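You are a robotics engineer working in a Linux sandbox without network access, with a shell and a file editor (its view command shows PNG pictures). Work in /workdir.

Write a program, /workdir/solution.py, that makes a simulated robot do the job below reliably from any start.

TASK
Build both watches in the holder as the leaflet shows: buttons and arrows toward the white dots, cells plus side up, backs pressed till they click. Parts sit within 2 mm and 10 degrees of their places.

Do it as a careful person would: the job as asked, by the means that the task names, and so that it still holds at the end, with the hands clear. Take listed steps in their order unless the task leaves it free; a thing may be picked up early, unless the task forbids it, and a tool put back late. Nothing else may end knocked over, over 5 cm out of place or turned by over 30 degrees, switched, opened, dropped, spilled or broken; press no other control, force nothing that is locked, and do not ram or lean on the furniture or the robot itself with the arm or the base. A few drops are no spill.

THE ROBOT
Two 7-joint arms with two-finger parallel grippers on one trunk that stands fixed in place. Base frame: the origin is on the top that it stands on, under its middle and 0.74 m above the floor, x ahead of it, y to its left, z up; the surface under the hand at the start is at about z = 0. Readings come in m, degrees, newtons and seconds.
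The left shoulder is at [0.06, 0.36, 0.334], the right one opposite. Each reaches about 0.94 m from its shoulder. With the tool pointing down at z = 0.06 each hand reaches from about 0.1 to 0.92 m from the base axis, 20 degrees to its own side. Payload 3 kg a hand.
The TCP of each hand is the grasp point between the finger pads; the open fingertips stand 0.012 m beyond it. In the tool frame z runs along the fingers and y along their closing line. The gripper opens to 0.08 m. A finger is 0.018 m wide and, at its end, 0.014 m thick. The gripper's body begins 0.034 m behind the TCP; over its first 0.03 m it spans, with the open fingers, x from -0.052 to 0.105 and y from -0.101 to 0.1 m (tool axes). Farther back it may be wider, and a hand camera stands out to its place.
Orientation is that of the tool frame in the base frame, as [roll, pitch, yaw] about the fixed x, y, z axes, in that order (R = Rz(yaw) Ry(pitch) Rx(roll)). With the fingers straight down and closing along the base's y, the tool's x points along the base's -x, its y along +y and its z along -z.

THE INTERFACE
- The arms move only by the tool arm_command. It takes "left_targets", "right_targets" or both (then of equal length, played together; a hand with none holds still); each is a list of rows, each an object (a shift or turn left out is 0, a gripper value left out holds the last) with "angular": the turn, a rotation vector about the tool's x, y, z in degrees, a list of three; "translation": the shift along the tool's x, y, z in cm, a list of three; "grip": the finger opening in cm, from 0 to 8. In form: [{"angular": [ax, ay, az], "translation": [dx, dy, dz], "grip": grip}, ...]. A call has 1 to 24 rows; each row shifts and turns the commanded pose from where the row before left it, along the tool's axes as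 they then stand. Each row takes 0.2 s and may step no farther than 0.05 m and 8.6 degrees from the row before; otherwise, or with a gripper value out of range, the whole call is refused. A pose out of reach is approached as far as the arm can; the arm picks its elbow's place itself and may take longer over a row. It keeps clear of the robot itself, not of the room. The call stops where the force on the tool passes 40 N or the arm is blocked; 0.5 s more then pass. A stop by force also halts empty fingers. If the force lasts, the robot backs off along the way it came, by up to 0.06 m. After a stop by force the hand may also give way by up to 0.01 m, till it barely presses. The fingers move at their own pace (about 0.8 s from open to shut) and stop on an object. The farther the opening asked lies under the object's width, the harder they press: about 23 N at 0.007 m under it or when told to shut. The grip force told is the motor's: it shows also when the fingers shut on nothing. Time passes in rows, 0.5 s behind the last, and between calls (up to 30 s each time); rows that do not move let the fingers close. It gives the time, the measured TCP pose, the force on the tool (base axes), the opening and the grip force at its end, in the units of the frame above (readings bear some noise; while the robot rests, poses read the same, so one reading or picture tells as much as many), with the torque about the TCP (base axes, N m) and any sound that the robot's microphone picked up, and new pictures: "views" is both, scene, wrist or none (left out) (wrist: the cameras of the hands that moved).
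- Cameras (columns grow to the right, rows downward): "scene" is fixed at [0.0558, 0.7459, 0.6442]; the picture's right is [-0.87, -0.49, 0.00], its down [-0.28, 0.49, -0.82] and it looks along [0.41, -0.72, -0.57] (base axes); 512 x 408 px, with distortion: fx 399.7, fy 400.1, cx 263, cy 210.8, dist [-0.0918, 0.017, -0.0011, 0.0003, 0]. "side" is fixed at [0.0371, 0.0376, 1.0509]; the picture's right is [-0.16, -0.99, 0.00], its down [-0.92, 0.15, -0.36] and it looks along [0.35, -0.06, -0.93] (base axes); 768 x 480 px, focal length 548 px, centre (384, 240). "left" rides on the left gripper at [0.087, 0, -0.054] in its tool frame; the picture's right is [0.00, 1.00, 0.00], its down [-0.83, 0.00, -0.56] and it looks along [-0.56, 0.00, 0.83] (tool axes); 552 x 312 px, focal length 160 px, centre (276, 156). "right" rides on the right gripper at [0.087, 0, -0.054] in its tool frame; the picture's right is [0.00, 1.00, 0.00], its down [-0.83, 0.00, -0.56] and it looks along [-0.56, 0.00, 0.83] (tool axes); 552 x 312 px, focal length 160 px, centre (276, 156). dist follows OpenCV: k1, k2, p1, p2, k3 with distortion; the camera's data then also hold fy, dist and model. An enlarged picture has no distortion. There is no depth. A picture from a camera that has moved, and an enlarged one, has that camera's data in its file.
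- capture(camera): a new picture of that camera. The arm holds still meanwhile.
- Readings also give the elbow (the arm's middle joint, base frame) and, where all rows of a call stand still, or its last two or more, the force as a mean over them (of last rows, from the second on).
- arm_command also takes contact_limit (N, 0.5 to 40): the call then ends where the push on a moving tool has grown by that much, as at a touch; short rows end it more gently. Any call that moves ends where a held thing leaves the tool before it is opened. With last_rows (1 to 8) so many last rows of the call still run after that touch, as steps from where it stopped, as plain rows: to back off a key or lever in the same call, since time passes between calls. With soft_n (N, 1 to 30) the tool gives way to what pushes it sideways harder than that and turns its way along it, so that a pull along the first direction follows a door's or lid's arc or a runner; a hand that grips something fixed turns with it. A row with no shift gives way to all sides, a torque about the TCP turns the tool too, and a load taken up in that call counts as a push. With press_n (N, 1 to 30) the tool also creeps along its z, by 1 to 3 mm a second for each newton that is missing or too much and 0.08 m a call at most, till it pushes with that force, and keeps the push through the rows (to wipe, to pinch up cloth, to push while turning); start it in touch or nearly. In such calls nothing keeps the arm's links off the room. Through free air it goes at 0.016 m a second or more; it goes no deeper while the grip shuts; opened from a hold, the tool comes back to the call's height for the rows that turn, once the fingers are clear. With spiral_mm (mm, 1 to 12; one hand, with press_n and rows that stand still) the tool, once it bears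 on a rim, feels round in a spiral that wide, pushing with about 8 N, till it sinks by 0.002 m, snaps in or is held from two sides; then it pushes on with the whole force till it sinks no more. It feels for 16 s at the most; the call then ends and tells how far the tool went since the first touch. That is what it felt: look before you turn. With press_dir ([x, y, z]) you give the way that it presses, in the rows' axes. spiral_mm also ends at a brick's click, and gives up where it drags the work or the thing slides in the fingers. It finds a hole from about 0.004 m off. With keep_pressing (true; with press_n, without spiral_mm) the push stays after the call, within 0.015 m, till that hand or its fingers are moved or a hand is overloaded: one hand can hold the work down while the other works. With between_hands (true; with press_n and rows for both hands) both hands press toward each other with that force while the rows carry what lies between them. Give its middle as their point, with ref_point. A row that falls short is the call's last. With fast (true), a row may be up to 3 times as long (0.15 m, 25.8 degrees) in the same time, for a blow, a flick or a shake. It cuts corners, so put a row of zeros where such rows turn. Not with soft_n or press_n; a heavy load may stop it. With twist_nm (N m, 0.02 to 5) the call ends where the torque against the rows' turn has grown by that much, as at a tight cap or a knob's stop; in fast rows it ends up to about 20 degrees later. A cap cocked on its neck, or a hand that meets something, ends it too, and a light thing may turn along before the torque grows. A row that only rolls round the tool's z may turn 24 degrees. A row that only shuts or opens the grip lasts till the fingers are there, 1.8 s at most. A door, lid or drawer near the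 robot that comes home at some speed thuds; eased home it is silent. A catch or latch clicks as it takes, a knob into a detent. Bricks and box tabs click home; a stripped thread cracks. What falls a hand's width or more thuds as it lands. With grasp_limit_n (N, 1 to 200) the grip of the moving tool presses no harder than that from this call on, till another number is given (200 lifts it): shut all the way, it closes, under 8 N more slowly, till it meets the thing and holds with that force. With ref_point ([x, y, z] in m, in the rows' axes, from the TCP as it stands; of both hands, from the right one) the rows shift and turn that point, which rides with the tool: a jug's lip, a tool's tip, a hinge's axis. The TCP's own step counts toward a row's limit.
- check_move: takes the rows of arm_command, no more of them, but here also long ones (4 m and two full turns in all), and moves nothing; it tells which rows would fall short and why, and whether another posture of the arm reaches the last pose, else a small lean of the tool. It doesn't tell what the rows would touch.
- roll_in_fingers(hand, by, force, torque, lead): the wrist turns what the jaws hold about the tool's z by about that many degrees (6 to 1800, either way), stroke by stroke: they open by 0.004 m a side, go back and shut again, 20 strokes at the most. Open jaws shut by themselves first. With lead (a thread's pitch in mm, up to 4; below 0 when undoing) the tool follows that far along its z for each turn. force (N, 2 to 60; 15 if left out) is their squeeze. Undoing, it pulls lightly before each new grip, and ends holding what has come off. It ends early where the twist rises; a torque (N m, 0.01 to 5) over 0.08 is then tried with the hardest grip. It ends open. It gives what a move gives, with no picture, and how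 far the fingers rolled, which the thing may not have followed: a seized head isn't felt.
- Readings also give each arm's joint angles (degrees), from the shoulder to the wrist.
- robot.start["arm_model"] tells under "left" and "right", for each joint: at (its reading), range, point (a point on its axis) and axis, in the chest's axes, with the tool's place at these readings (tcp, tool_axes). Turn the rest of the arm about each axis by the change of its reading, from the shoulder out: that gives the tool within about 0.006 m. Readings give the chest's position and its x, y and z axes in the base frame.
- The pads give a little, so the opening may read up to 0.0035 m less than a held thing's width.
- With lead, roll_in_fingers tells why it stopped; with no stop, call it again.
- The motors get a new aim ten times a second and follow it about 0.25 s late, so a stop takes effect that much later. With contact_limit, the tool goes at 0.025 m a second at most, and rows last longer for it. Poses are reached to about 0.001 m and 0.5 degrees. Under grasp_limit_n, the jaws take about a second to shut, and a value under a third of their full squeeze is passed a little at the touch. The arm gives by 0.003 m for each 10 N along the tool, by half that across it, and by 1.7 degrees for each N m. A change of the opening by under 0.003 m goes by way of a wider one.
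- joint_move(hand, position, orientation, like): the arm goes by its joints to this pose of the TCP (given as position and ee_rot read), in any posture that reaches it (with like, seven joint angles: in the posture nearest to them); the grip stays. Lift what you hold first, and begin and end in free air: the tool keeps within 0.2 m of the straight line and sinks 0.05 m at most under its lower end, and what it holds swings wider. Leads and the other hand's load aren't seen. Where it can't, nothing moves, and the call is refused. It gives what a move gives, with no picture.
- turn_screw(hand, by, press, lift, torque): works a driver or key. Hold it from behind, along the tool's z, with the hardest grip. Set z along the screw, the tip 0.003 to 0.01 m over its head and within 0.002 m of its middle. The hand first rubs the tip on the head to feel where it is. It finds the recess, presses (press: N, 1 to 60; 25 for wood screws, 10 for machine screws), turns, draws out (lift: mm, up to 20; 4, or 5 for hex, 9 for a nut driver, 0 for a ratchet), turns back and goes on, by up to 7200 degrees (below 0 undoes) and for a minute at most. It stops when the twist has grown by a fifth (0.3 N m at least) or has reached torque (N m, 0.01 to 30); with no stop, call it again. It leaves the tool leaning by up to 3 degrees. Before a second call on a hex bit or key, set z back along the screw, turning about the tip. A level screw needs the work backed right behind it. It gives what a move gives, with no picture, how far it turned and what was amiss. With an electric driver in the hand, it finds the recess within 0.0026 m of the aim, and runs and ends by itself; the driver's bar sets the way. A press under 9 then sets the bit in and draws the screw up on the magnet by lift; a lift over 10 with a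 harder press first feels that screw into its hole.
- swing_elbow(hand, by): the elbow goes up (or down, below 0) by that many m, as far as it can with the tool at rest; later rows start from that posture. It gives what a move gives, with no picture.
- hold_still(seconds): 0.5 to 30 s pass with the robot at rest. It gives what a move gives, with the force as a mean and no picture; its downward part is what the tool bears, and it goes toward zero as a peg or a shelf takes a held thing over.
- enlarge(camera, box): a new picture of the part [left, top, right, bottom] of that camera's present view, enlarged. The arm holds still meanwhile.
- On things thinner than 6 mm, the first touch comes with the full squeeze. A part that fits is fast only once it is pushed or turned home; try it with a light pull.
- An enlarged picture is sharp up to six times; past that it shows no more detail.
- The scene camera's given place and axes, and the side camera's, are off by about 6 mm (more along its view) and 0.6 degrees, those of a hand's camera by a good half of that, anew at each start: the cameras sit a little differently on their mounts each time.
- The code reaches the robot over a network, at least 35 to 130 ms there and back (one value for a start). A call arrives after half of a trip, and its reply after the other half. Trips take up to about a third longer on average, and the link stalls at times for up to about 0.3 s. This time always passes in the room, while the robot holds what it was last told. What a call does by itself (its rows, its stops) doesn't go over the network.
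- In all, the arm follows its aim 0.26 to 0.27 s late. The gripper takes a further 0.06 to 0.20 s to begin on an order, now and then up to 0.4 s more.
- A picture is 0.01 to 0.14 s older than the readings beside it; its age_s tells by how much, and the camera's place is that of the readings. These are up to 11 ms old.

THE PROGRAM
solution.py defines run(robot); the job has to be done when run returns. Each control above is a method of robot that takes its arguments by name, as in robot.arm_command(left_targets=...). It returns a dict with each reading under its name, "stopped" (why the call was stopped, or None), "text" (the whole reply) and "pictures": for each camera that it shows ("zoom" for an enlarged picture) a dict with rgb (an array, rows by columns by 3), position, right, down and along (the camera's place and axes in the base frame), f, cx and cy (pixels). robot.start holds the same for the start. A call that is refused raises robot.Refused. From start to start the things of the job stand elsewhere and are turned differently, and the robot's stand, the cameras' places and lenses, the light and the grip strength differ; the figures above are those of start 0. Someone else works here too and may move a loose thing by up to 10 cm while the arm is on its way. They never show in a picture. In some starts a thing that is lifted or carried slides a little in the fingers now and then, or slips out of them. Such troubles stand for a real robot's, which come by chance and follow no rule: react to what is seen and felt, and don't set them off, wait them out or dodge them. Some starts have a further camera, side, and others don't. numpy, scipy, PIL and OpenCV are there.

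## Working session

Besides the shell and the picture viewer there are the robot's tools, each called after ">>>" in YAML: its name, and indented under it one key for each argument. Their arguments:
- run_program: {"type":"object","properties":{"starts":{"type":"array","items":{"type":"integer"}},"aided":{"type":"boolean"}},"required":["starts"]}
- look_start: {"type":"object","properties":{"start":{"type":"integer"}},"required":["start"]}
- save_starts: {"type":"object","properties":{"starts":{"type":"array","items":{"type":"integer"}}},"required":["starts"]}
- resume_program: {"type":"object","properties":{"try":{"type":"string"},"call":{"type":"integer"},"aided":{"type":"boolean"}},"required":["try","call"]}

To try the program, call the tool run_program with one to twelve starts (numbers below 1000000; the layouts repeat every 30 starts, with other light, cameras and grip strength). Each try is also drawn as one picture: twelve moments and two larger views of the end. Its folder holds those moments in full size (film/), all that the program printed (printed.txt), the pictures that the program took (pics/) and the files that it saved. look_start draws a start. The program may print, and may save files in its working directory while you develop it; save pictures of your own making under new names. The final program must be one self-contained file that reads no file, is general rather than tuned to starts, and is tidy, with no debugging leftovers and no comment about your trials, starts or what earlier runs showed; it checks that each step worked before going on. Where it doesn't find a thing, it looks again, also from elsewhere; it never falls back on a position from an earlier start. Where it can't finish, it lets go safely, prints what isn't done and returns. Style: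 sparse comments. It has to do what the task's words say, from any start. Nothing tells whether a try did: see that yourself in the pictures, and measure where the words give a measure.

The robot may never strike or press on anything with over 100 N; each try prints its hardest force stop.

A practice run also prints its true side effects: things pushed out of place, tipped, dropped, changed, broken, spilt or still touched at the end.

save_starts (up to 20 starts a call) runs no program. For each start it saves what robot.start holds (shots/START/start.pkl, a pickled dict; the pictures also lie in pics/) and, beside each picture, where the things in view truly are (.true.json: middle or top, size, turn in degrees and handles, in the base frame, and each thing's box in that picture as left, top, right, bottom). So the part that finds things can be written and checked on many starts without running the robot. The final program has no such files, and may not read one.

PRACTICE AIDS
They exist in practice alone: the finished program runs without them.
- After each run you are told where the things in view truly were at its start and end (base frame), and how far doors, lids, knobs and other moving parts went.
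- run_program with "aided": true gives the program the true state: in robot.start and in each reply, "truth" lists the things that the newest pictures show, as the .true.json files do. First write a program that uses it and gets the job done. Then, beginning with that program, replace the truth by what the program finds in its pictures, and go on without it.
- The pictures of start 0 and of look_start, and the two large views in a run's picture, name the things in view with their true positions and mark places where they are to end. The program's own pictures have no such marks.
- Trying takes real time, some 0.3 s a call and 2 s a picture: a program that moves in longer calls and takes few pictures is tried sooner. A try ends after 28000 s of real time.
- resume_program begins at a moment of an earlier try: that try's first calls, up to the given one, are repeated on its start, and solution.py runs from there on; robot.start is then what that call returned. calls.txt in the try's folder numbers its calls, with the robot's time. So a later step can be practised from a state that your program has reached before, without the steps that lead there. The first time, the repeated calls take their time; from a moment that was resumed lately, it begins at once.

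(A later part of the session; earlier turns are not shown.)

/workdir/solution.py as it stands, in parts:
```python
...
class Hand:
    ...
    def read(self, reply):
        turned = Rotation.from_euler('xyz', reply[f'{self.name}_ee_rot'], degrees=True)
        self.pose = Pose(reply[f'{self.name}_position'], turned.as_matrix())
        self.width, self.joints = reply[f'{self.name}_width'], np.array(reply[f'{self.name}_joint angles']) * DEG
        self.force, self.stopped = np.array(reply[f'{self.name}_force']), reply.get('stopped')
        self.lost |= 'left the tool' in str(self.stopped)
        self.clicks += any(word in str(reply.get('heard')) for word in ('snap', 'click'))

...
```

```bash
cd /workdir && cat dev/src/e_job.py
```

```text
# ---------------------------------------------------------------- the job

ORDER = (SHELL, BOARD, RING, CELL, BACK)
STATIONS = (0.32, -0.15), (0.32, 0.27)
FURTHER_STATIONS = (0.38, 0.06), (0.36, 0.5), (0.24, 0.06), (0.36, -0.42)
PITCH = 90 * MM  # from the teal place to the orange one
CLICKED = 12.7 * MM  # the back's foot above the pad


class Watch:
    """One of the holder's two places: the pose of its pad, or of the shell on it, and the parts built in."""

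    def __init__(self, colour, side):
        self.colour, self.side, self.pose, self.parts, self.clicked = colour, side, None, [], False

    def seat(self, model):
        return self.pose.shifted(UP * SEAT[model])

    def screens(self):
        return [(model.solid, self.seat(model)) for model in self.parts]

    def contains(self, thing):
        return norm((thing.pose.p - self.pose.p)[:2]) < 10 * MM and thing.model in (*self.parts, BOARD, RING, CELL)


def seated(model, offset):
    loose = 2 if model is CELL else 1  # a cell shows few edges, and lies far off if it is not home
    return (norm(offset.p[:2]) < 1.8 * MM * loose and offset.tilt < 3.2 * DEG * loose
            and -2 * MM < (offset.p[2] - SEAT[model]) / loose < 1.1 * MM and (not model.keyed or abs(offset.yaw) < 7 * DEG))


class Job:
    def __init__(self, robot):
        self.hands = [Hand(robot, name) for name in ('left', 'right')]
        self.watches = [Watch('orange', 1), Watch('teal', -1)]
        self.planner, self.hand = Planner(), self.hands[0]
        self.loose, self.doubts, self.holder_seen, self.target = [], [], False, None

    # ---- getting about

    def travel(self, stance, then=None, **options):
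        """Takes the working hand to a stance, unless that or the pose to follow is out of its reach."""
        shun = [watch.pose.p for watch in self.watches if self.hand.holds() and norm(watch.pose.p[:2] - stance[:2]) > 0.03]
        poses = route(self.hand, self.planner.table.leaflet if self.planner.table else level((0.4, 0, 0)), stance, shun)
        if then and not self.hand.can_reach([*poses, then]):
            if self.hand.contorted() and not self.hand.parked and not self.hand.holds():
                self.park()
                return self.travel(stance, then, **options)
            self.planner.barred.append((self.hand, then.p, *stance[3:]))
            return False
        self.hand.go(*poses, **options)
        self.hand.lean = stance[4]
        return True

    def park(self):
        if not self.hand.parked:
            self.travel(stances(self.hand.rest, 0, 0), grip=OPEN)
            if self.hand.contorted():
                self.hand.straighten()
            self.hand.parked = True

    def use(self, hand):
        if hand is not self.hand:
            self.park()
            self.hand = hand

    def hover(self, watch, height, closing=np.zeros(3)):
        """Brings whichever hand suits over a watch, such that its fingertips can get down to this height."""
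        p = watch.pose.p + UP * (height + TIP)
        for _ in range(12):
            _, hand, yaw, lean = self.planner.stand(self.hands, p, closing=closing)
            self.use(hand)
            if self.travel(stances((*p[:2], CRUISE), yaw, lean), down(p, yaw, lean), grip=0.07):
                return
        raise Trouble('no hand reaches the holder')

    def obstacles(self):
        return self.loose + [Thing(model, None, watch.pose) for watch in self.watches for model in [PAD, *watch.parts[:1]]]

    # ---- finding things

    def prepare(self):
        for self.hand in self.hands:
            self.hand.go(down((*self.hand.pose.p[:2], self.hand.rest[2]), 0), down(self.hand.rest, 0), grip=OPEN)
            for yaw in (0, 25, -25, 50):
                self.hand.go(down(self.hand.rest, yaw * DEG * self.hand.side))
                if self.hand.calibrate():
                    break
            self.hand.parked, self.hand.posture = True, self.hand.joints

    def survey(self, dropped=None):
        """Looks the table over, from more places while something is missing; after a mishap, from above it first."""
        things, views = [], []
        here = [tuple(np.clip(self.hand.pose.p[:2] + (0.06, 0), (0.25, -0.4), (0.45, 0.45)))] if dropped else []
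        first = here + sorted(STATIONS, key=lambda xy: abs(xy[1] - self.hand.pose.p[1]))
        for stations in (first, *zip(FURTHER_STATIONS)):
            for number, xy in enumerate(stations):
                if norm(xy - self.hand.shoulder[:2]) > 0.72 and not self.hand.holds():
                    self.use(next(hand for hand in self.hands if hand is not self.hand))
                stance = stances((*xy, 0.33), 0, 20 * DEG)

                def wanted(p):
                    away = norm(p[:2] - np.array(stations[number:]))
                    return away[0] < min(0.35, away.min() + 0.03) and norm(p[:2]) > 0.06
                if self.travel(stance, stance_pose(stance)):
                    views.append(scan(self.hand, things, wanted, dropped))
            if views:
                self.planner.table = Table(views)
                self.take_stock([thing for thing in things if not self.planner.table.printed(thing.pose.p)])
                if not self.missing():
                    break
        if not self.holder_seen:
            raise Trouble('the holder is nowhere to be seen')

    def take_stock(self, things):
        """Tells the holder's two places from the loose parts."""
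        pads = [thing for thing in things if thing.model is PAD and abs(thing.pose.p[2] - PAD_HEIGHT) < 8 * MM]
        options = []
        for pad in pads:
            for watch, other in (self.watches, self.watches[::-1]):
                beside = pad.pose @ Pose((PITCH * other.side, 0, 0))
                mates = [mate.pose for mate in pads if norm((mate.pose.p - beside.p)[:2]) < 12 * MM]
                if pad.colour == watch.colour or mates and not pad.colour:
                    options.append((pad.share + len(mates), {watch: pad.pose, other: [*mates, beside][0]}))
        self.holder_seen = bool(options)
        if options:
            for watch, pose in max(options, key=lambda option: option[0])[1].items():
                watch.pose = level((*pose.p[:2], PAD_HEIGHT), pose.yaw)
            self.loose = [thing for thing in things
                          if thing.model is not PAD and not any(watch.contains(thing) for watch in self.watches)]

    def trust(self, part):
        """How sure a sighting is; each closer look that found nothing there counts against it."""
        misses = sum(model is part.model and norm((p - part.pose.p)[:2]) < 0.02 for model, p in self.doubts)
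        return min(part.share, 0.85) - 0.15 * (misses + (abs(part.pose.p[2] - RAIL_HEIGHT) > 0.028))

    def missing(self):
        known = [part.model for part in self.loose if self.trust(part) > 0.72]
        known += [model for watch in self.watches for model in watch.parts] + ([self.hand.load.model] if self.hand.holds() else [])
        return [model for model in ORDER if known.count(model) < 2] + [PAD] * (not self.holder_seen)

    def see(self, part, span, search=hunt):
        """Updates a loose part's pose from where the hand stands."""
        shot = self.hand.snap(part.model.outline(part.pose, span + 5 * MM))
        shot.screens += [screen for watch in self.watches for screen in watch.screens()[:1]]
        pose, share = search(shot, part.model, part.pose, span, 1.6 * span)
        if share < 0.68 or part.model is CELL and not shows_plus(shot, pose):
            self.doubts.append((part.model, part.pose.p))
            self.planner.barred.append((self.hand, part.pose.p, self.hand.yaw, self.hand.lean))
            raise Trouble(f'the {part.model.name} is not where it was')
        part.pose, part.share = pose, share

    def see_load(self, watch=None, span=0.0):
        """Updates the pose of what the hand holds, and of the watch it is meant for; tells whether it is held well."""
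        hand, load = self.hand, self.hand.load
        if not hand.holds():
            raise Trouble(f'the {load.model.name} has left the fingers')
        part = hand.pose @ load.pose
        base = SHELL if watch and watch.parts else PAD
        around = [base.outline(watch.pose, span + 4 * MM)] if watch else []
        shot = hand.snap(np.vstack([load.model.outline(part, 9 * MM), *around]))
        shot.screens += watch.screens() if watch else []
        part, load.share = follow(shot, load.model, part, 8 * MM, 6 * MM)
        if load.share > 0.6:
            load.pose = hand.pose.inv() @ part
        if watch and hand.holds_well():
            shot.screens = [shot.screens[0], (load.model.solid, part), *watch.screens()[1:]]
            self.see_base(shot, watch, base, span)
        return hand.holds_well()

    def see_base(self, shot, watch, base, span):
        slack = (max(span / 4, 0.4 * MM), 0.5 * DEG + 1.5 * DEG * (span > 2 * MM))
        pose, share = locate(shot, base, watch.pose, span, min(span, 2 * MM), slack=slack)
        if share > (0.5 if base is PAD else 0.6):
            watch.pose = pose
        elif span > 2 * MM:
            raise Trouble('the holder is not where it was')

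    def inspect(self, watch, model):
        """The pose of such a part in or on the watch, relative to its pad or shell; None if none is seen."""
        shot = self.hand.snap(PAD.outline(watch.pose, 12 * MM))
        fingers, below = shot.screens, watch.screens()[:ORDER.index(model)]
        shot.screens = fingers + below
        part, share = locate(shot, model, watch.seat(model), 3 * MM, 3 * MM, True, (MM, 3 * DEG))
        if share < 0.8:
            part, share = max((part, share), hunt(shot, model, watch.pose.shifted(UP * 12 * MM), 22 * MM, 14 * MM), key=lambda r: r[1])
        if share < 0.7 or model is CELL and not shows_plus(shot, part):
            return None
        if not seated(model, watch.pose.inv() @ part):
            base = PAD if model in (SHELL, BACK) else SHELL
            shot.screens = fingers + [(model.solid, part)] + below[base is SHELL:]
            self.see_base(shot, watch, base, 6 * MM)
        return watch.pose.inv() @ part

    # ---- handling

    def fetch(self, part, watch):
        for _ in range(30):
            others = [thing for thing in self.obstacles() if thing is not part]
            _, hand, yaw, lean = self.planner.grip(self.hands, part, others, watch.pose)
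            self.use(hand)
            before, grasp = part.pose, grasp_pose(part.model, part.pose, yaw, lean)
            if self.travel(stances((*grasp.p[:2], CRUISE), yaw, lean), grasp, grip=2 * part.model.radius + 10 * MM):
                self.see(part, 13 * MM)
                change = abs(rotvec(part.pose.R @ before.R.T))
                if norm(change[:2]) < 5 * DEG and (change[2] < 8 * DEG or not part.model.keyed):
                    if self.pick(part, yaw, lean):
                        return
                    self.planner.barred += [(either, grasp.p, yaw + k * np.pi, leaning)
                                            for either in self.hands for k in range(-3, 4) for leaning in LEANS]
        raise Trouble(f'no grip on the {part.model.name} works')

    def pick(self, part, yaw, lean):
        hand, model = self.hand, part.model
        clearance = model.height - TIPS[model] + 4 * MM + 9 * MM * np.sin(part.pose.tilt)
        clearance += 9 * MM * abs(np.sin(lean))
        if hand.move(grasp_pose(model, part.pose, yaw, lean).shifted(UP * clearance), step=0.02, contact_limit=6):
            self.see(part, 2 * MM, follow)
            hand.lower(grasp_pose(model, part.pose, yaw, lean), 1.2 * MM, 0.6 * MM)
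        if hand.pose.p[2] > grasp_pose(model, part.pose, yaw, lean).p[2] + 1.6 * MM:
            hand.rise(CRUISE)
            return False
        hand.load, hand.lost = Thing(model, part.colour, hand.pose.inv() @ part.pose), False
        self.loose.remove(part)
        hand.grip(0)
        hand.rise(CRUISE, step=0.015)
        self.see_load()
        return True

    def deliver(self, watch):
        """Takes the held part to its seat; False if this grip won't do for that."""
        hand, load = self.hand, self.hand.load
        for _ in range(6):
            part = Thing(load.model, load.colour, hand.pose @ load.pose)
            cost, yaw = np.ravel(self.planner.place_cost(hand, part, watch.pose, np.array([hand.yaw]), hand.lean))
            if cost > TOO_COSTLY or not hand.holds_well():
                break
            goal = self.release_pose(watch, yaw)
            if self.travel(stances((*goal.p[:2], CRUISE), yaw, hand.lean), goal, step=0.03):
                return self.put(watch, yaw)
        return False

    def release_pose(self, watch, yaw):
        """The tool's pose with the held part over its seat, as low as the fingers allow."""
        load, lean = self.hand.load, self.hand.lean
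        if load.model.keyed:
            yaw += wrap(watch.pose.yaw - (down((0, 0, 0), yaw, lean) @ load.pose).yaw)
        tool = down((0, 0, 0), yaw, lean)
        foot = tool(load.pose.p)
        height = SEAT[load.model] + 0.3 * MM
        if load.model is not SHELL:
            height = max(height, SHELL.height + 0.7 * MM + foot[2] + TIP + 9 * MM * abs(np.sin(lean)))
        return tool.shifted(watch.pose.p + UP * height - foot)

    def put(self, watch, yaw):
        hand, model = self.hand, self.hand.load.model
        if not self.see_load(watch, 7 * MM):
            return False
        hand.go(self.release_pose(watch, yaw).shifted(UP * (11 if model is SHELL else 5) * MM), step=0.015, contact_limit=6)
        if not self.see_load(watch, 2 * MM):
            return False
        for attempt in range(5):
            hand.lower(self.release_pose(watch, yaw), 0.45 * MM, 0.6 * MM)
            if not self.see_load(watch, MM):
                break
            goal = self.release_pose(watch, yaw)
            miss, twist = goal.p - hand.pose.p, norm(rotvec(goal.R.T @ hand.pose.R))
            if norm(miss[:2]) < (0.6 + 0.1 * attempt) * MM and miss[2] > -1.5 * MM and twist < 1.5 * DEG:
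                return True
            hand.go(goal.shifted(UP * 4 * MM))
        return False

    def release(self):
        self.hand.grip(min(OPEN, max(self.hand.width, 2 * self.hand.load.model.radius) + 7 * MM))
        self.hand.load = None
        self.hand.rise(CRUISE, step=0.015)

    def set_aside(self):
        """Lays the held part on the bare table, from where it can be taken anew."""
        hand, load, things = self.hand, self.hand.load, self.obstacles()
        for _ in range(8):
            spot = level(self.planner.free_spot(hand, self.hands, things, self.target.pose.p))
            p = grasp_pose(load.model, spot).p
            _, _, yaw, lean = self.planner.stand([hand], p, [hand.lean])
            if self.travel(stances((*p[:2], CRUISE), yaw, lean), down(p, yaw, lean), step=0.03):
                break
            things.append(Thing(load.model, None, spot))
        else:
            raise Trouble(f'there is no place to put the {load.model.name} down')
        if hand.move(down(p + UP * (10 if hand.holds_well() else 25) * MM, yaw, lean), step=0.015, contact_limit=3):
            hand.move(down(p - UP * 4 * MM, yaw, lean), step=1.5 * MM, contact_limit=3)
        part = hand.pose @ load.pose
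        self.release()
        self.loose.append(Thing(load.model, load.colour, level((*part.p[:2], 0), part.yaw)))
        self.see(self.loose[-1], 13 * MM)

    def confirm(self, watch, model):
        """Checks on a part that should be in the watch, and sees to it if it lies badly; False if it isn't there."""
        for _ in range(6):
            offset = self.inspect(watch, model)
            if offset is None:
                return False
            if seated(model, offset):
                watch.pose = watch.pose @ offset if model is SHELL else watch.pose
                watch.parts.append(model)
                return True
            if model in (SHELL, BACK) or norm(offset.p[:2]) > 15 * MM or offset.p[2] + TIPS[model] > SHELL.height:
                self.loose.append(Thing(model, watch.colour if model is SHELL else None, watch.pose @ offset))
                return True
            if offset.p[2] + model.height + model.radius * np.sin(offset.tilt) > SHELL.height + 1.3 * MM:
                self.centre(watch, model, offset)
            else:
                self.tamp(watch, model, offset)
        raise Trouble(f'the {model.name} of the {watch.colour} watch does not settle')

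    def reach_in(self, watch, height):
        """The tool's pose with the fingertips on the watch's axis, this high above the pad."""
        return down(watch.pose.p + UP * height, self.hand.yaw, self.hand.lean) @ Pose((0, 0, -TIP))

    def centre(self, watch, model, offset):
        """Closes the fingers just above the rim, to push in a part that has caught on an edge."""
        height = SHELL.height + 0.7 * MM
        self.hover(watch, height, watch.pose.R @ unit(offset.p * (1, 1, 0)))
        self.inspect(watch, model)
        self.hand.lower(self.reach_in(watch, height + 9 * MM * abs(np.sin(self.hand.lean))), 0.5 * MM, 0.5 * MM)
        self.hand.grip(2 * model.radius)
        self.hand.grip(2 * model.radius + 12 * MM)
        self.hand.rise(CRUISE, step=0.015)

    def touch(self, watch, height):
        """Sets the shut fingertips on what lies in the watch, about this high above the pad."""
        self.hand.go(self.reach_in(watch, max(height, SHELL.height) + 12 * MM), step=0.015, grip=0)
        self.hand.lower(self.reach_in(watch, max(height, SHELL.height) + 3 * MM), 0.8 * MM, MM)
        self.hand.move(self.reach_in(watch, height - 4 * MM), step=1.5 * MM, contact_limit=3)

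    def tamp(self, watch, model, offset):
        """Presses lightly on a part inside the shell and rocks it, turning it to its key if it has one."""
        self.hover(watch, SEAT[model] + model.height)
        offset = self.inspect(watch, model) or offset
        self.touch(watch, SEAT[model] + model.height)
        twist = np.clip(offset.yaw, -60 * DEG, 60 * DEG) if model.keyed else 0
        shift = watch.pose.R @ offset.p * (-1, -1, 0)
        shift *= min(1, 2.5 * MM / (norm(shift) + 1e-9))
        start = self.hand.pose.shifted(shift)
        self.hand.move(*(start.spun(twist + rock * DEG) for rock in (0, 3, -3, 0)), step=MM, press_n=4)
        self.hand.rise(CRUISE, step=0.015)
        self.hand.grip(0.05)

    def press(self, watch):
        """Presses the back with the shut fingertips, harder step by step, till it clicks."""
        self.hover(watch, SEAT[BACK] + BACK.height)
        hand, clicks = self.hand, self.hand.clicks
        back = self.inspect(watch, BACK)
        if back is None or not seated(BACK, back):
            raise Trouble(f'the back of the {watch.colour} watch is not where it was')
        self.touch(watch, SEAT[BACK] + BACK.height)
        for force in (11, 15, 20, 26):
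            hand.command([STILL] * 6, press_n=force, press_dir=(-UP @ hand.pose.R).tolist())
            if hand.clicks > clicks:
                break
        hand.rise(CRUISE, step=0.015)
        hand.grip(0.05)
        back = self.inspect(watch, BACK)
        watch.clicked = hand.clicks > clicks or bool(back) and seated(BACK, back) and back.p[2] < CLICKED + 0.4 * MM
        if not watch.clicked:
            raise Trouble(f'the back of the {watch.colour} watch has not clicked')

    # ---- the leaflet's steps

    def waiting(self, model):
        return [watch for watch in self.watches if model not in watch.parts]

    def advance(self, model):
        """Takes one part of this kind a step nearer to its place."""
        if not self.hand.holds():
            pairs = [(part, watch) for part in self.loose for watch in self.waiting(model)
                     if part.model is model and part.colour in (None, watch.colour)]
            if not pairs:
                raise Trouble(f'a {model.name} is missing')
            part, self.target = min(pairs, key=lambda pair: norm(pair[0].pose.p - pair[1].pose.p) - 20 * self.trust(pair[0]))
            self.fetch(part, self.target)
        try:
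            if not self.deliver(self.target):
                return self.set_aside()
        except Trouble:
            if not self.hand.load or self.hand.holds() or norm((self.hand.pose.p - self.target.pose.p)[:2]) > 0.025:
                raise
        self.release()
        if not self.confirm(self.target, model):
            raise Trouble(f'the {model.name} is not in the {self.target.colour} watch')

    def recover(self, model, again):
        """Finds out how things stand after a mishap."""
        self.hand.rise(CRUISE, step=0.015)
        if not self.hand.holds():
            self.hand.load = None
            self.hand.grip(OPEN)
        self.survey(model)
        if self.hand.holds():
            if again:
                self.set_aside()
            return
        for watch in self.waiting(model):
            if model in self.missing():
                self.hover(watch, SHELL.height)
                self.confirm(watch, model)

    def step(self, model):
        """Builds one kind of part into both watches."""
        mishaps, unsure = 0, False
        for _ in range(24):
            try:
                unpressed = [watch for watch in self.watches if BACK in watch.parts and not watch.clicked]
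                if unsure:
                    self.recover(model, mishaps > 1)
                    unsure = False
                elif unpressed and not self.hand.holds():
                    self.press(unpressed[0])
                elif self.waiting(model):
                    self.advance(model)
                else:
                    return
            except Trouble as trouble:
                mishaps, unsure = mishaps + 1, True
                if mishaps > 4:
                    raise
                print(f'Looking again: {trouble}.')
        raise Trouble(f'a {model.name} cannot be built in')

    def withdraw(self):
        self.hand.rise(CRUISE, step=0.015)
        if self.hand.holds():
            self.set_aside()
        self.park()

    def undone(self):
        return [f'{model.name} of the {watch.colour} watch' for model in ORDER for watch in self.watches
                if model not in watch.parts or model is BACK and not watch.clicked]


def run(robot):
    job = Job(robot)
    try:
        job.prepare()
        job.survey()
        for model in ORDER:
            job.step(model)
    except (Trouble, robot.Refused) as trouble:
        print(f'Giving up: {trouble}.')
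    try:
        job.withdraw()
    except (Trouble, robot.Refused) as trouble:
        print(f'The hand is not back at rest: {trouble}.')
    print(f'Not done: {", ".join(job.undone())}.' if job.undone() else 'Both watches are built.')
```

```bash
cd /workdir && python dev/build.py && python -c "import ast;ast.parse(open('solution.py').read())" && cat dev/shim.py dev/tr.sh dev/build.py
```

```text
built 1363 lines
# ---- debug shim
import pickle as _pk, sys as _sys, time as _time, traceback as _tb
np.set_printoptions(precision=1, suppress=True, linewidth=200)
LOG, _TR, _SPY = [], open('trace.txt', 'w'), []
def show(p): return 'None' if p is None else f'{p.p*1000} y{p.yaw/DEG:.1f} t{p.R[:2,2]/DEG}'
def _callers(k=2, n=4):
    f = _sys._getframe(k); names = []
    while f and len(names) < n:
        if f.f_code.co_name not in ('snap', 'go', 'wrapped', 'locate', '<genexpr>', 'command', 'call'): names.append(f.f_code.co_name)
        f = f.f_back
    return names
def note(*a): print(f'{_SPY[0].t:6.1f} c{_SPY[0].n}', *a, file=_TR, flush=True)
_enlarge = Hand.enlarge
def _logged_enlarge(self, box):
    shot = _enlarge(self, box); shot.index = len(LOG)
    LOG.append(dict(hand=self.name, jpg=cv2.imencode('.png', np.uint8(shot.rgb)[..., ::-1])[1], f=shot.f, centre=shot.centre, tool=(self.pose.p, self.pose.R),
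                    mount=(self.mount.p, self.mount.R), width=self.width, by=_callers(), t=self.robot.t, call=self.robot.n, truth=self.robot.last.get('truth'), fits=[]))
    return shot
Hand.enlarge = _logged_enlarge
_depth = [0]
def _logged(f):
    def wrapped(shot, model, pose, *a, **k):
        _depth[0] += 1; t0 = _time.process_time()
        try: out, share = f(shot, model, pose, *a, **k)
        finally: _depth[0] -= 1
        if hasattr(shot, 'index') and not _depth[0]:
            LOG[shot.index]['fits'].append((model.name.upper(), (pose.p, pose.R), (out.p, out.R), share))
            note(f'  #{shot.index}', '<'.join(_callers(2, 2)), model.name, show(out), f'{share:.2f}', 'moved', (out.p - pose.p) * 1000, *['HUNTED'] * (_time.process_time() - t0 > 2.5))
        return out, share
    return wrapped
locate, hunt, follow = map(_logged, (locate, hunt, follow))
_move = Hand.move
def _logged_move(self, *poses, **k):
    ok = _move(self, *poses, **k)
    note('  move', self.name[0], '<'.join(_callers(2, 2)), ok, self.pose.p * 1000, f'y{self.yaw/DEG:.0f} err', (self.pose.p - poses[-1].p) * 1000, 
         f'w{self.width*1000:.1f} F', self.force, *(['q', np.rint(self.joints / DEG).astype(int)] if _callers(2, 1) == ['travel'] else []))
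    return ok
Hand.move = _logged_move
def _trace(cls, name, fmt):
    f = getattr(cls, name)
    def wrapped(self, *a, **k):
        r = f(self, *a, **k); note(name.upper(), fmt(self, r, *a)); return r
    setattr(cls, name, wrapped)
_trace(Planner, 'grip', lambda s, r, hands, part, *a: f'{part.model.name} {part.colour} {show(part.pose)} cost {r[0]:.1f} {r[1].name} yaw {r[2]/DEG:.0f} lean {r[3]/DEG:.0f}')
_trace(Job, 'inspect', lambda s, r, w, m: f'{w.colour} {m.name} {show(r)} seated {r and seated(m, r)}')
_trace(Job, 'survey', lambda s, r, *a: f'missing {[m.name for m in s.missing()]} leaflet {show(s.planner.table.leaflet)} ' + ' '.join(f'{t.model.name}{np.rint(t.pose.p*1000).astype(int)}' for t in s.loose))
for _n in ('set_aside', 'centre', 'tamp'): _trace(Job, _n, lambda s, r, *a: '')
_trace(Hand, 'straighten', lambda s, r: f'{s.name} {s.pose.p*1000} {s.joints/DEG}')
_trace(Hand, 'calibrate', lambda s, r: f'{s.name} {r} {s.mount.p*1000}')
class _Spy:
    def __init__(self, robot):
        self._r = robot; self.last = {}; self.n = 0; self.start = dict(robot.start); self.t = self.start.get('t', 0); _SPY.append(self)
        if 'left' not in self.start['pictures']:
            self.start['pictures'] = {n: dict(rgb=np.zeros((312, 552, 3)), f=160.5, cx=276., cy=156.) for n in ('left', 'right')}
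    def __getattr__(self, k):
        a = getattr(self._r, k)
        if not callable(a) or k == 'Refused': return a
        def call(**kw):
            r = a(**kw); self.last = r; self.n += 1; self.t = r.get('t') or self.t
            if r.get('stopped'): note('STOPPED', r['stopped'])
            if r.get('heard'): note('HEARD', r['heard'])
            if 'short' in r['text']: note('SHORT', [l for l in r['text'].split('\n') if 'short' in l])
            if 'press_n' in kw: note('PRESS', kw['press_n'], [np.array(r[f'{h}_{q}']) * s for h in ('left', 'right') if h + '_targets' in kw for q, s in (('position', 1000), ('force', 1))])
            return r
        return call
_print = print
def print(*a, **k):
    if 'file' not in k: note('PRINT', *a)
    _print(*a, **k)
_run = run
def run(robot):
    t0 = _time.time(); spy = _Spy(robot)
    try: _run(spy)
    finally:
        _pk.dump(LOG, open('log.pkl', 'wb'))
        print('sim', spy.t, 'real', round(_time.time() - t0), 'cpu', round(_time.process_time()), 'calls', spy.n, 'pictures', len(LOG))
#!/bin/bash
# tr.sh RUN before after [pattern]
grep -v -E '#[0-9]+ scan' runs/$1/trace.txt | grep -B$2 -A$3 -E "${4:-PRINT (Look|Giv)}" | sed -e 's/  */ /g; s/stopped in row/row/; s/; the commanded.*//; s/the force on the tool changed by as much as was asked/TOUCH/; s/ move / /; s/\[ /[/g' | cut -c1-${W:-140}
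"""python dev/build.py [final | exp/NAME.py]"""
import sys,glob
arg=sys.argv[1] if len(sys.argv)>1 else ''
src=''.join(open(f).read() for f in sorted(glob.glob('/workdir/dev/src/*.py')))
if arg!='final':
    if arg: src+='\n\n'+open('/workdir/dev/'+arg).read()
    src+='\n\n'+open('/workdir/dev/shim.py').read()
open('/workdir/solution.py','w').write(src)
compile(src,'solution.py','exec')
print('built',len(src.splitlines()),'lines')
```

>>> run_program:
  starts: [10,22,14,19,3,27]
  aided: true

```text
start 10: the program ran to its end; ended at 411 s after 295 calls; force stops 0; side effects: none; picture: runs/019_start10/film.png
truly, at the start (base frame, m): twin case holder middle [0.233, 0.066, 0.013], turned 58.0 degrees; teal watch shell middle [0.418, 0.344, 0.011], turned 44.0 degrees; green display board middle [0.405, -0.1, 0.014], turned -65.0 degrees; white spacer ring middle [0.34, -0.101, 0.015], turned -90.0 degrees; coin cell middle [0.278, -0.101, 0.015], turned -90.0 degrees; orange watch shell middle [0.187, 0.336, 0.007], turned 147.0 degrees; green display board middle [0.406, -0.168, 0.014], turned -110.0 degrees; white spacer ring middle [0.34, -0.169, 0.015], turned -90.0 degrees; coin cell middle [0.278, -0.169, 0.015], turned -50.0 degrees; steel back cover middle [0.401, 0.256, 0.015], turned -87.0 degrees; steel back cover middle [0.305, 0.251, 0.015], turned -87.0 degrees; watch leaflet middle [0.633, 0.112, 0.133], turned -96.0 degrees; movement tray middle [0.34, -0.135, 0.006], turned -90.0 degrees; case tray middle [0.351, 0.29, 0.006], turned -87.0 degrees
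truly, at the end (base frame, m): twin case holder middle [0.233, 0.066, 0.013], turned 58.0 degrees; teal watch shell middle [0.209, 0.029, 0.025], turned 58.0 degrees; green display board middle [0.208, 0.027, 0.022], turned 57.0 degrees; white spacer ring middle [0.209, 0.028, 0.026], turned -104.0 degrees; coin cell middle [0.209, 0.028, 0.026], turned -90.0 degrees; orange watch shell middle [0.258, 0.106, 0.025], turned 58.0 degrees; green display board middle [0.256, 0.104, 0.022], turned 58.0 degrees; white spacer ring middle [0.257, 0.105, 0.026], turned -90.0 degrees; coin cell middle [0.257, 0.105, 0.026], turned -50.0 degrees; steel back cover middle [0.209, 0.028, 0.033], turned -91.0 degrees; steel back cover middle [0.257, 0.105, 0.033], turned -82.0 degrees; case tray middle [0.351, 0.29, 0.006], turned -87.0 degrees
Both watches are built.
sim 411.3 real 527 cpu 52 calls 295 pictures 107

start 22: the program ran to its end; ended at 348 s after 274 calls; force stops 0; side effects: none; picture: runs/019_start22/film.png
truly, at the start (base frame, m): twin case holder middle [0.305, 0.015, 0.013], turned 176.0 degrees; teal watch shell middle [0.217, 0.417, 0.007], turned 119.0 degrees; green display board middle [0.306, -0.15, 0.014], turned -65.0 degrees; white spacer ring middle [0.24, -0.151, 0.015], turned -90.0 degrees; coin cell middle [0.178, -0.151, 0.015], turned -90.0 degrees; orange watch shell middle [0.144, -0.001, 0.007], turned -152.0 degrees; green display board middle [0.306, -0.218, 0.014], turned -110.0 degrees; white spacer ring middle [0.24, -0.219, 0.015], turned -90.0 degrees; coin cell middle [0.178, -0.219, 0.015], turned -50.0 degrees; steel back cover middle [0.288, 0.209, 0.015], turned -90.0 degrees; steel back cover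 middle [0.192, 0.209, 0.015], turned -90.0 degrees; watch leaflet middle [0.512, 0.091, 0.133], turned -90.0 degrees; movement tray middle [0.24, -0.185, 0.006], turned -90.0 degrees
truly, at the end (base frame, m): twin case holder middle [0.305, 0.015, 0.013], turned 176.0 degrees; teal watch shell middle [0.348, 0.013, 0.025], turned 178.0 degrees; green display board middle [0.351, 0.013, 0.022], turned 178.0 degrees; white spacer ring middle [0.259, 0.018, 0.026], turned -91.0 degrees; coin cell middle [0.26, 0.019, 0.026], turned -91.0 degrees; orange watch shell middle [0.258, 0.018, 0.025], turned 177.0 degrees; green display board middle [0.261, 0.018, 0.022], turned 176.0 degrees; white spacer ring middle [0.349, 0.013, 0.026], turned -81.0 degrees; coin cell middle [0.349, 0.013, 0.026], turned 104.0 degrees; steel back cover middle [0.26, 0.018, 0.033], turned -90.0 degrees; steel back cover middle [0.35, 0.013, 0.033], turned 141.0 degrees
Both watches are built.
sim 348.2 real 431 cpu 33 calls 274 pictures 100

start 14: the program ran to its end; ended at 430 s after 324 calls; force stops 0; side effects: none; picture: runs/019_start14/film.png
truly, at the start (base frame, m): twin case holder middle [0.219, 0.033, 0.013], turned -23.0 degrees; teal watch shell middle [0.419, -0.027, 0.007], turned -71.0 degrees; green display board middle [0.405, -0.15, 0.014], turned -65.0 degrees; white spacer ring middle [0.34, -0.151, 0.015], turned -90.0 degrees; coin cell middle [0.278, -0.151, 0.015], turned -90.0 degrees; orange watch shell middle [0.23, 0.395, 0.007], turned 161.0 degrees; green display board middle [0.406, -0.218, 0.014], turned -110.0 degrees; white spacer ring middle [0.34, -0.219, 0.015], turned -90.0 degrees; coin cell middle [0.278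, -0.219, 0.015], turned -50.0 degrees; steel back cover middle [0.39, 0.206, 0.015], turned -88.0 degrees; steel back cover middle [0.294, 0.203, 0.015], turned -88.0 degrees; watch leaflet middle [0.631, 0.103, 0.133], turned -96.0 degrees; movement tray middle [0.34, -0.185, 0.006], turned -90.0 degrees; case tray middle [0.341, 0.24, 0.006], turned -88.0 degrees
truly, at the end (base frame, m): twin case holder middle [0.219, 0.033, 0.013], turned -23.0 degrees; teal watch shell middle [0.179, 0.049, 0.025], turned -23.0 degrees; green display board middle [0.26, 0.017, 0.022], turned -24.0 degrees; white spacer ring middle [0.261, 0.016, 0.026], turned -89.0 degrees; coin cell middle [0.262, 0.016, 0.026], turned -90.0 degrees; orange watch shell middle [0.263, 0.015, 0.025], turned -23.0 degrees; green display board middle [0.176, 0.05, 0.022], turned -24.0 degrees; white spacer ring middle [0.177, 0.049, 0.026], turned -90.0 degrees; coin cell middle [0.177, 0.049, 0.026], turned -62.0 degrees; steel back cover middle [0.177, 0.049, 0.033], turned -88.0 degrees; steel back cover middle [0.261, 0.016, 0.033], turned -88.0 degrees
Both watches are built.
sim 430.2 real 523 cpu 35 calls 324 pictures 101

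start 19: the program ran to its end; ended at 432 s after 335 calls; force stops 0; side effects: none; picture: runs/019_start19/film.png
truly, at the start (base frame, m): twin case holder middle [0.29, -0.016, 0.013], turned -12.0 degrees; teal watch shell middle [0.431, 0.019, 0.007], turned -108.0 degrees; green display board middle [0.411, -0.141, 0.014], turned -63.0 degrees; white spacer ring middle [0.346, -0.144, 0.015], turned -88.0 degrees; coin cell middle [0.284, -0.146, 0.015], turned -88.0 degrees; orange watch shell middle [0.198, 0.272, 0.007], turned -128.0 degrees; green display board middle [0.415, -0.209, 0.014], turned -108.0 degrees; white spacer ring middle [0.348, -0.212, 0.015], turned -88.0 degrees; coin cell middle [0.286, -0.214, 0.015], turned -48.0 degrees; steel back cover middle [0.394, 0.2, 0.015], turned -96.0 degrees; steel back cover middle [0.298, 0.21, 0.015], turned -96.0 degrees; watch leaflet middle [0.622, 0.053, 0.133], turned -89.0 degrees; movement tray middle [0.347, -0.178, 0.006], turned -88.0 degrees; case tray middle [0.35, 0.241, 0.006], turned -96.0 degrees
truly, at the end (base frame, m): twin case holder middle [0.29, -0.016, 0.013], turned -12.0 degrees; teal watch shell middle [0.247, -0.007, 0.025], turned -13.0 degrees; green display board middle [0.332, -0.025, 0.022], turned -11.0 degrees; white spacer ring middle [0.333, -0.025, 0.026], turned -87.0 degrees; coin cell middle [0.333, -0.026, 0.026], turned -89.0 degrees; orange watch shell middle [0.335, -0.025, 0.025], turned -12.0 degrees; green display board middle [0.244, -0.006, 0.022], turned -14.0 degrees; white spacer ring middle [0.245, -0.006, 0.026], turned -91.0 degrees; coin cell middle [0.245, -0.006, 0.026], turned -49.0 degrees; steel back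 cover middle [0.333, -0.025, 0.033], turned -99.0 degrees; steel back cover middle [0.246, -0.006, 0.033], turned -96.0 degrees
Both watches are built.
sim 432.1 real 542 cpu 44 calls 335 pictures 107

start 3: the program ran to its end; ended at 465 s after 368 calls; force stops 0; side effects: none; picture: runs/019_start3/film.png
truly, at the start (base frame, m): twin case holder middle [0.368, 0.017, 0.013], turned -111.0 degrees; teal watch shell middle [0.278, 0.396, 0.007], turned 62.0 degrees; green display board middle [0.406, -0.15, 0.014], turned -65.0 degrees; white spacer ring middle [0.34, -0.151, 0.015], turned -90.0 degrees; coin cell middle [0.278, -0.151, 0.015], turned -90.0 degrees; orange watch shell middle [0.425, 0.369, 0.007], turned 82.0 degrees; green display board middle [0.406, -0.218, 0.014], turned -110.0 degrees; white spacer ring middle [0.34, -0.219, 0.015], turned -90.0 degrees; coin cell middle [0.278, -0.219, 0.015], turned -50.0 degrees; steel back cover middle [0.388, 0.209, 0.015], turned -90.0 degrees; steel back cover middle [0.292, 0.209, 0.015], turned -90.0 degrees; watch leaflet middle [0.624, 0.05, 0.133], turned -82.0 degrees; movement tray middle [0.34, -0.185, 0.006], turned -90.0 degrees; case tray middle [0.34, 0.245, 0.006], turned -90.0 degrees
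truly, at the end (base frame, m): twin case holder middle [0.368, 0.017, 0.013], turned -111.0 degrees; teal watch shell middle [0.384, 0.057, 0.025], turned -111.0 degrees; green display board middle [0.353, -0.024, 0.022], turned -111.0 degrees; white spacer ring middle [0.353, -0.026, 0.026], turned -96.0 degrees; coin cell middle [0.353, -0.026, 0.026], turned -90.0 degrees; orange watch shell middle [0.352, -0.026, 0.025], turned -111.0 degrees; green display board middle [0.385, 0.059, 0.022], turned -111.0 degrees; white spacer ring middle [0.384, 0.058, 0.026], turned -90.0 degrees; coin cell middle [0.385, 0.058, 0.026], turned -50.0 degrees; steel back cover middle [0.385, 0.058, 0.033], turned -90.0 degrees; steel back cover middle [0.353, -0.025, 0.033], turned -90.0 degrees
Looking again: the shell has left the fingers.
Both watches are built.
sim 465.0 real 576 cpu 48 calls 368 pictures 134

start 27: the program ran to its end; ended at 469 s after 342 calls; force stops 0; side effects: none; picture: runs/019_start27/film.png
truly, at the start (base frame, m): twin case holder middle [0.399, 0.125, 0.013], turned 41.0 degrees; teal watch shell middle [0.418, 0.479, 0.007], turned -155.0 degrees; green display board middle [0.402, -0.04, 0.014], turned -63.0 degrees; white spacer ring middle [0.337, -0.043, 0.015], turned -88.0 degrees; coin cell middle [0.275, -0.044, 0.015], turned -88.0 degrees; orange watch shell middle [0.242, 0.381, 0.011], turned 172.0 degrees; green display board middle [0.405, -0.108, 0.014], turned -108.0 degrees; white spacer ring middle [0.338, -0.111, 0.015], turned -88.0 degrees; coin cell middle [0.277, -0.112, 0.015], turned -48.0 degrees; steel back cover middle [0.385, 0.304, 0.015], turned -88.0 degrees; steel back cover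 middle [0.289, 0.301, 0.015], turned -88.0 degrees; watch leaflet middle [0.628, 0.097, 0.133], turned -95.0 degrees; movement tray middle [0.337, -0.077, 0.006], turned -88.0 degrees; case tray middle [0.336, 0.338, 0.006], turned -88.0 degrees
truly, at the end (base frame, m): twin case holder middle [0.399, 0.125, 0.013], turned 41.0 degrees; teal watch shell middle [0.367, 0.096, 0.025], turned 42.0 degrees; green display board middle [0.365, 0.094, 0.022], turned 43.0 degrees; white spacer ring middle [0.433, 0.155, 0.026], turned -88.0 degrees; coin cell middle [0.366, 0.095, 0.026], turned -87.0 degrees; orange watch shell middle [0.434, 0.156, 0.025], turned 41.0 degrees; green display board middle [0.432, 0.154, 0.022], turned 42.0 degrees; white spacer ring middle [0.366, 0.095, 0.026], turned -88.0 degrees; coin cell middle [0.434, 0.154, 0.026], turned -48.0 degrees; steel back cover middle [0.433, 0.155, 0.033], turned -88.0 degrees; steel back cover middle [0.366, 0.095, 0.033], turned -82.0 degrees; case tray middle [0.336, 0.338, 0.006], turned -88.0 degrees
Looking again: the back is not in the teal watch.
Both watches are built.
sim 468.4 real 584 cpu 59 calls 342 pictures 133
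```

```bash
cd /workdir; ls runs/019_start10 | head -20; W=170 dev/tr.sh 019_start27 22 14 | grep -v -E 'hunt<see|pad_b'
```

```text
calls.txt
film
film.png
log.pkl
pics
printed.txt
solution.py
trace.txt
 362.6 c258 r touch<press False [432.8 154.5 49.1] y35 err [-0.2 0.2 3.3] w0.1 F [-0.1 0.1 0.6]
 364.4 c259 HEARD snap
 364.4 c259 PRESS 11 [array([433. , 155.4, 47.7]), array([0.2, -1.4, 10.5])]
 365.9 c260 r rise<press True [432.9 155.7 68.4] y35 err [-0.1 0.3 -6.6] w0.1 F [-0.4 0.1 0. ]
 367.4 c262 #97 inspect<press back [433.3 154.9 30.4] y41.1 t[-0.5 0.1] 0.95 moved [0.3 0.6 -1.5]
 367.4 c262 INSPECT orange back [0.7 0.1 12.2] y-0.0 t[0. 0.1] seated True
 367.4 c262 GRIP back None [292.1 299.4 11.4] y-0.0 t[-0.2 -0.1] cost 0.1 right yaw 40 lean 0
 370.3 c264 r travel<fetch True [291.8 298.7 73.7] y40 err [-0.3 -0.7 -1.3] w53.6 F [0.4 -0.1 -0.8] q [39 54 39 88 -40 52 52]
 373.4 c266 r pick<fetch True [289. 300.9 34.4] y40 err [-0.1 -0. -0. ] w53.6 F [1.1 0.4 -0.3]
 373.4 c267 #99 see<pick back [289.1 300.8 12.4] y-0.0 t[-0.5 -0.1] 1.00 moved [-0. -0.1 0. ]
 375.7 c268 r lower<pick True [289.2 301.4 26. ] y40 err [0.2 0.6 0.6] w53.6 F [0.1 0.7 -0.4]
 377.0 c269 r lower<pick True [289.5 301.2 27.7] y40 err [0.5 0.4 -0.7] w53.6 F [0. 0.4 0. ]
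 378.4 c270 r lower<pick True [289.4 301.4 25.7] y40 err [0.4 0.6 0.3] w53.6 F [0. 0.8 -1. ]
 383.0 c272 r rise<pick True [289.1 301.1 75.3] y40 err [-0.3 -0.2 0.3] w42.8 F [0. 0.5 -0.5]
 383.0 c273 #100 see_load<pick back [288.6 300.8 61.8] y-0.0 t[-0.7 -0.5] 0.98 moved [-0.1 0.3 -0.2]
 385.8 c275 STOPPED row 9 (right hand): the held thing left the tool
 385.8 c275 r travel<deliver False [361.6 106.1 74.8] y40 err [-4.1 10.8 -0.2] w25.4 F [-0.2 -0.8 0.7] q [14 35 42 123 -41 36 44]
 388.6 c277 r rise<release True [359.8 108.9 74.4] y40 err [-1.2 1.5 -0.6] w50.6 F [-0.5 0. 0.9]
 388.6 c278 #101 inspect<confirm back [362.7 93.4 31.7] y40.7 t[-0.5 -0.1] 0.66 moved [-2.6 -1.6 -0.1]
 388.6 c278 #101 inspect<confirm back [362.7 93.4 31.7] y40.7 t[-0.5 -0.1] 0.66 moved [-2.6 -1.6 1.6] HUNTED
 388.6 c278 INSPECT teal back None seated None
 388.6 c278 PRINT Looking again: the back is not in the teal watch.
 395.4 c279 r rise<recover True [359.9 108.9 75.3] y40 err [0.1 0. 0.3] w50.6 F [-0.3 -0.7 -0.3]
 399.8 c282 r travel<survey True [419.3 110. 329.9] y0 err [-0.6 1.1 -0.1] w79.7 F [-0.6 0.1 0.4] q [3 24 53 97 -2 80 56]
 407.1 c292 r travel<survey True [318.6 270.9 328. ] y0 err [-1.4 0.9 -2. ] w79.7 F [0.1 0.5 0.7] q [29 40 49 75 -10 83 74]
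 412.4 c299 r travel<survey True [320.9 -149.3 332.5] y0 err [0.9 0.7 2.5] w79.7 F [-0.6 0.1 -0.2] q [-8 -34 36 143 26 87 13]
 412.4 c308 SURVEY missing [] leaflet [529.6 102.6 0. ] y-5.0 t[0. 0.] back[338 182 -6]
 412.4 c308 GRIP back None [338.3 181.7 -5.9] y0.0 t[0.2 -0.9] cost 0.2 left yaw -25 lean 0
 420.4 c309 r travel<park True [356.3 -566. 331. ] y0 err [1.3 0. 1. ] w79.7 F [-0.6 0. -0.6] q [-30 -34 -4 151 -3 62 -33]
 425.3 c311 l travel<fetch True [340.9 180.2 76. ] y-25 err [2.6 -1.5 1. ] w59.1 F [-1. -0.4 0.1] q [-19 4 47 167 -16 10 18]
 429.4 c313 l pick<fetch True [336. 181.8 22.7] y-25 err [0.6 0.3 0.5] w55.1 F [0.4 0.1 -0.5]
 429.4 c314 #125 see<pick back [335.1 181.9 0.1] y-0.0 t[-0.4 0.1] 0.98 moved [-0.2 0.4 -0.1]
```

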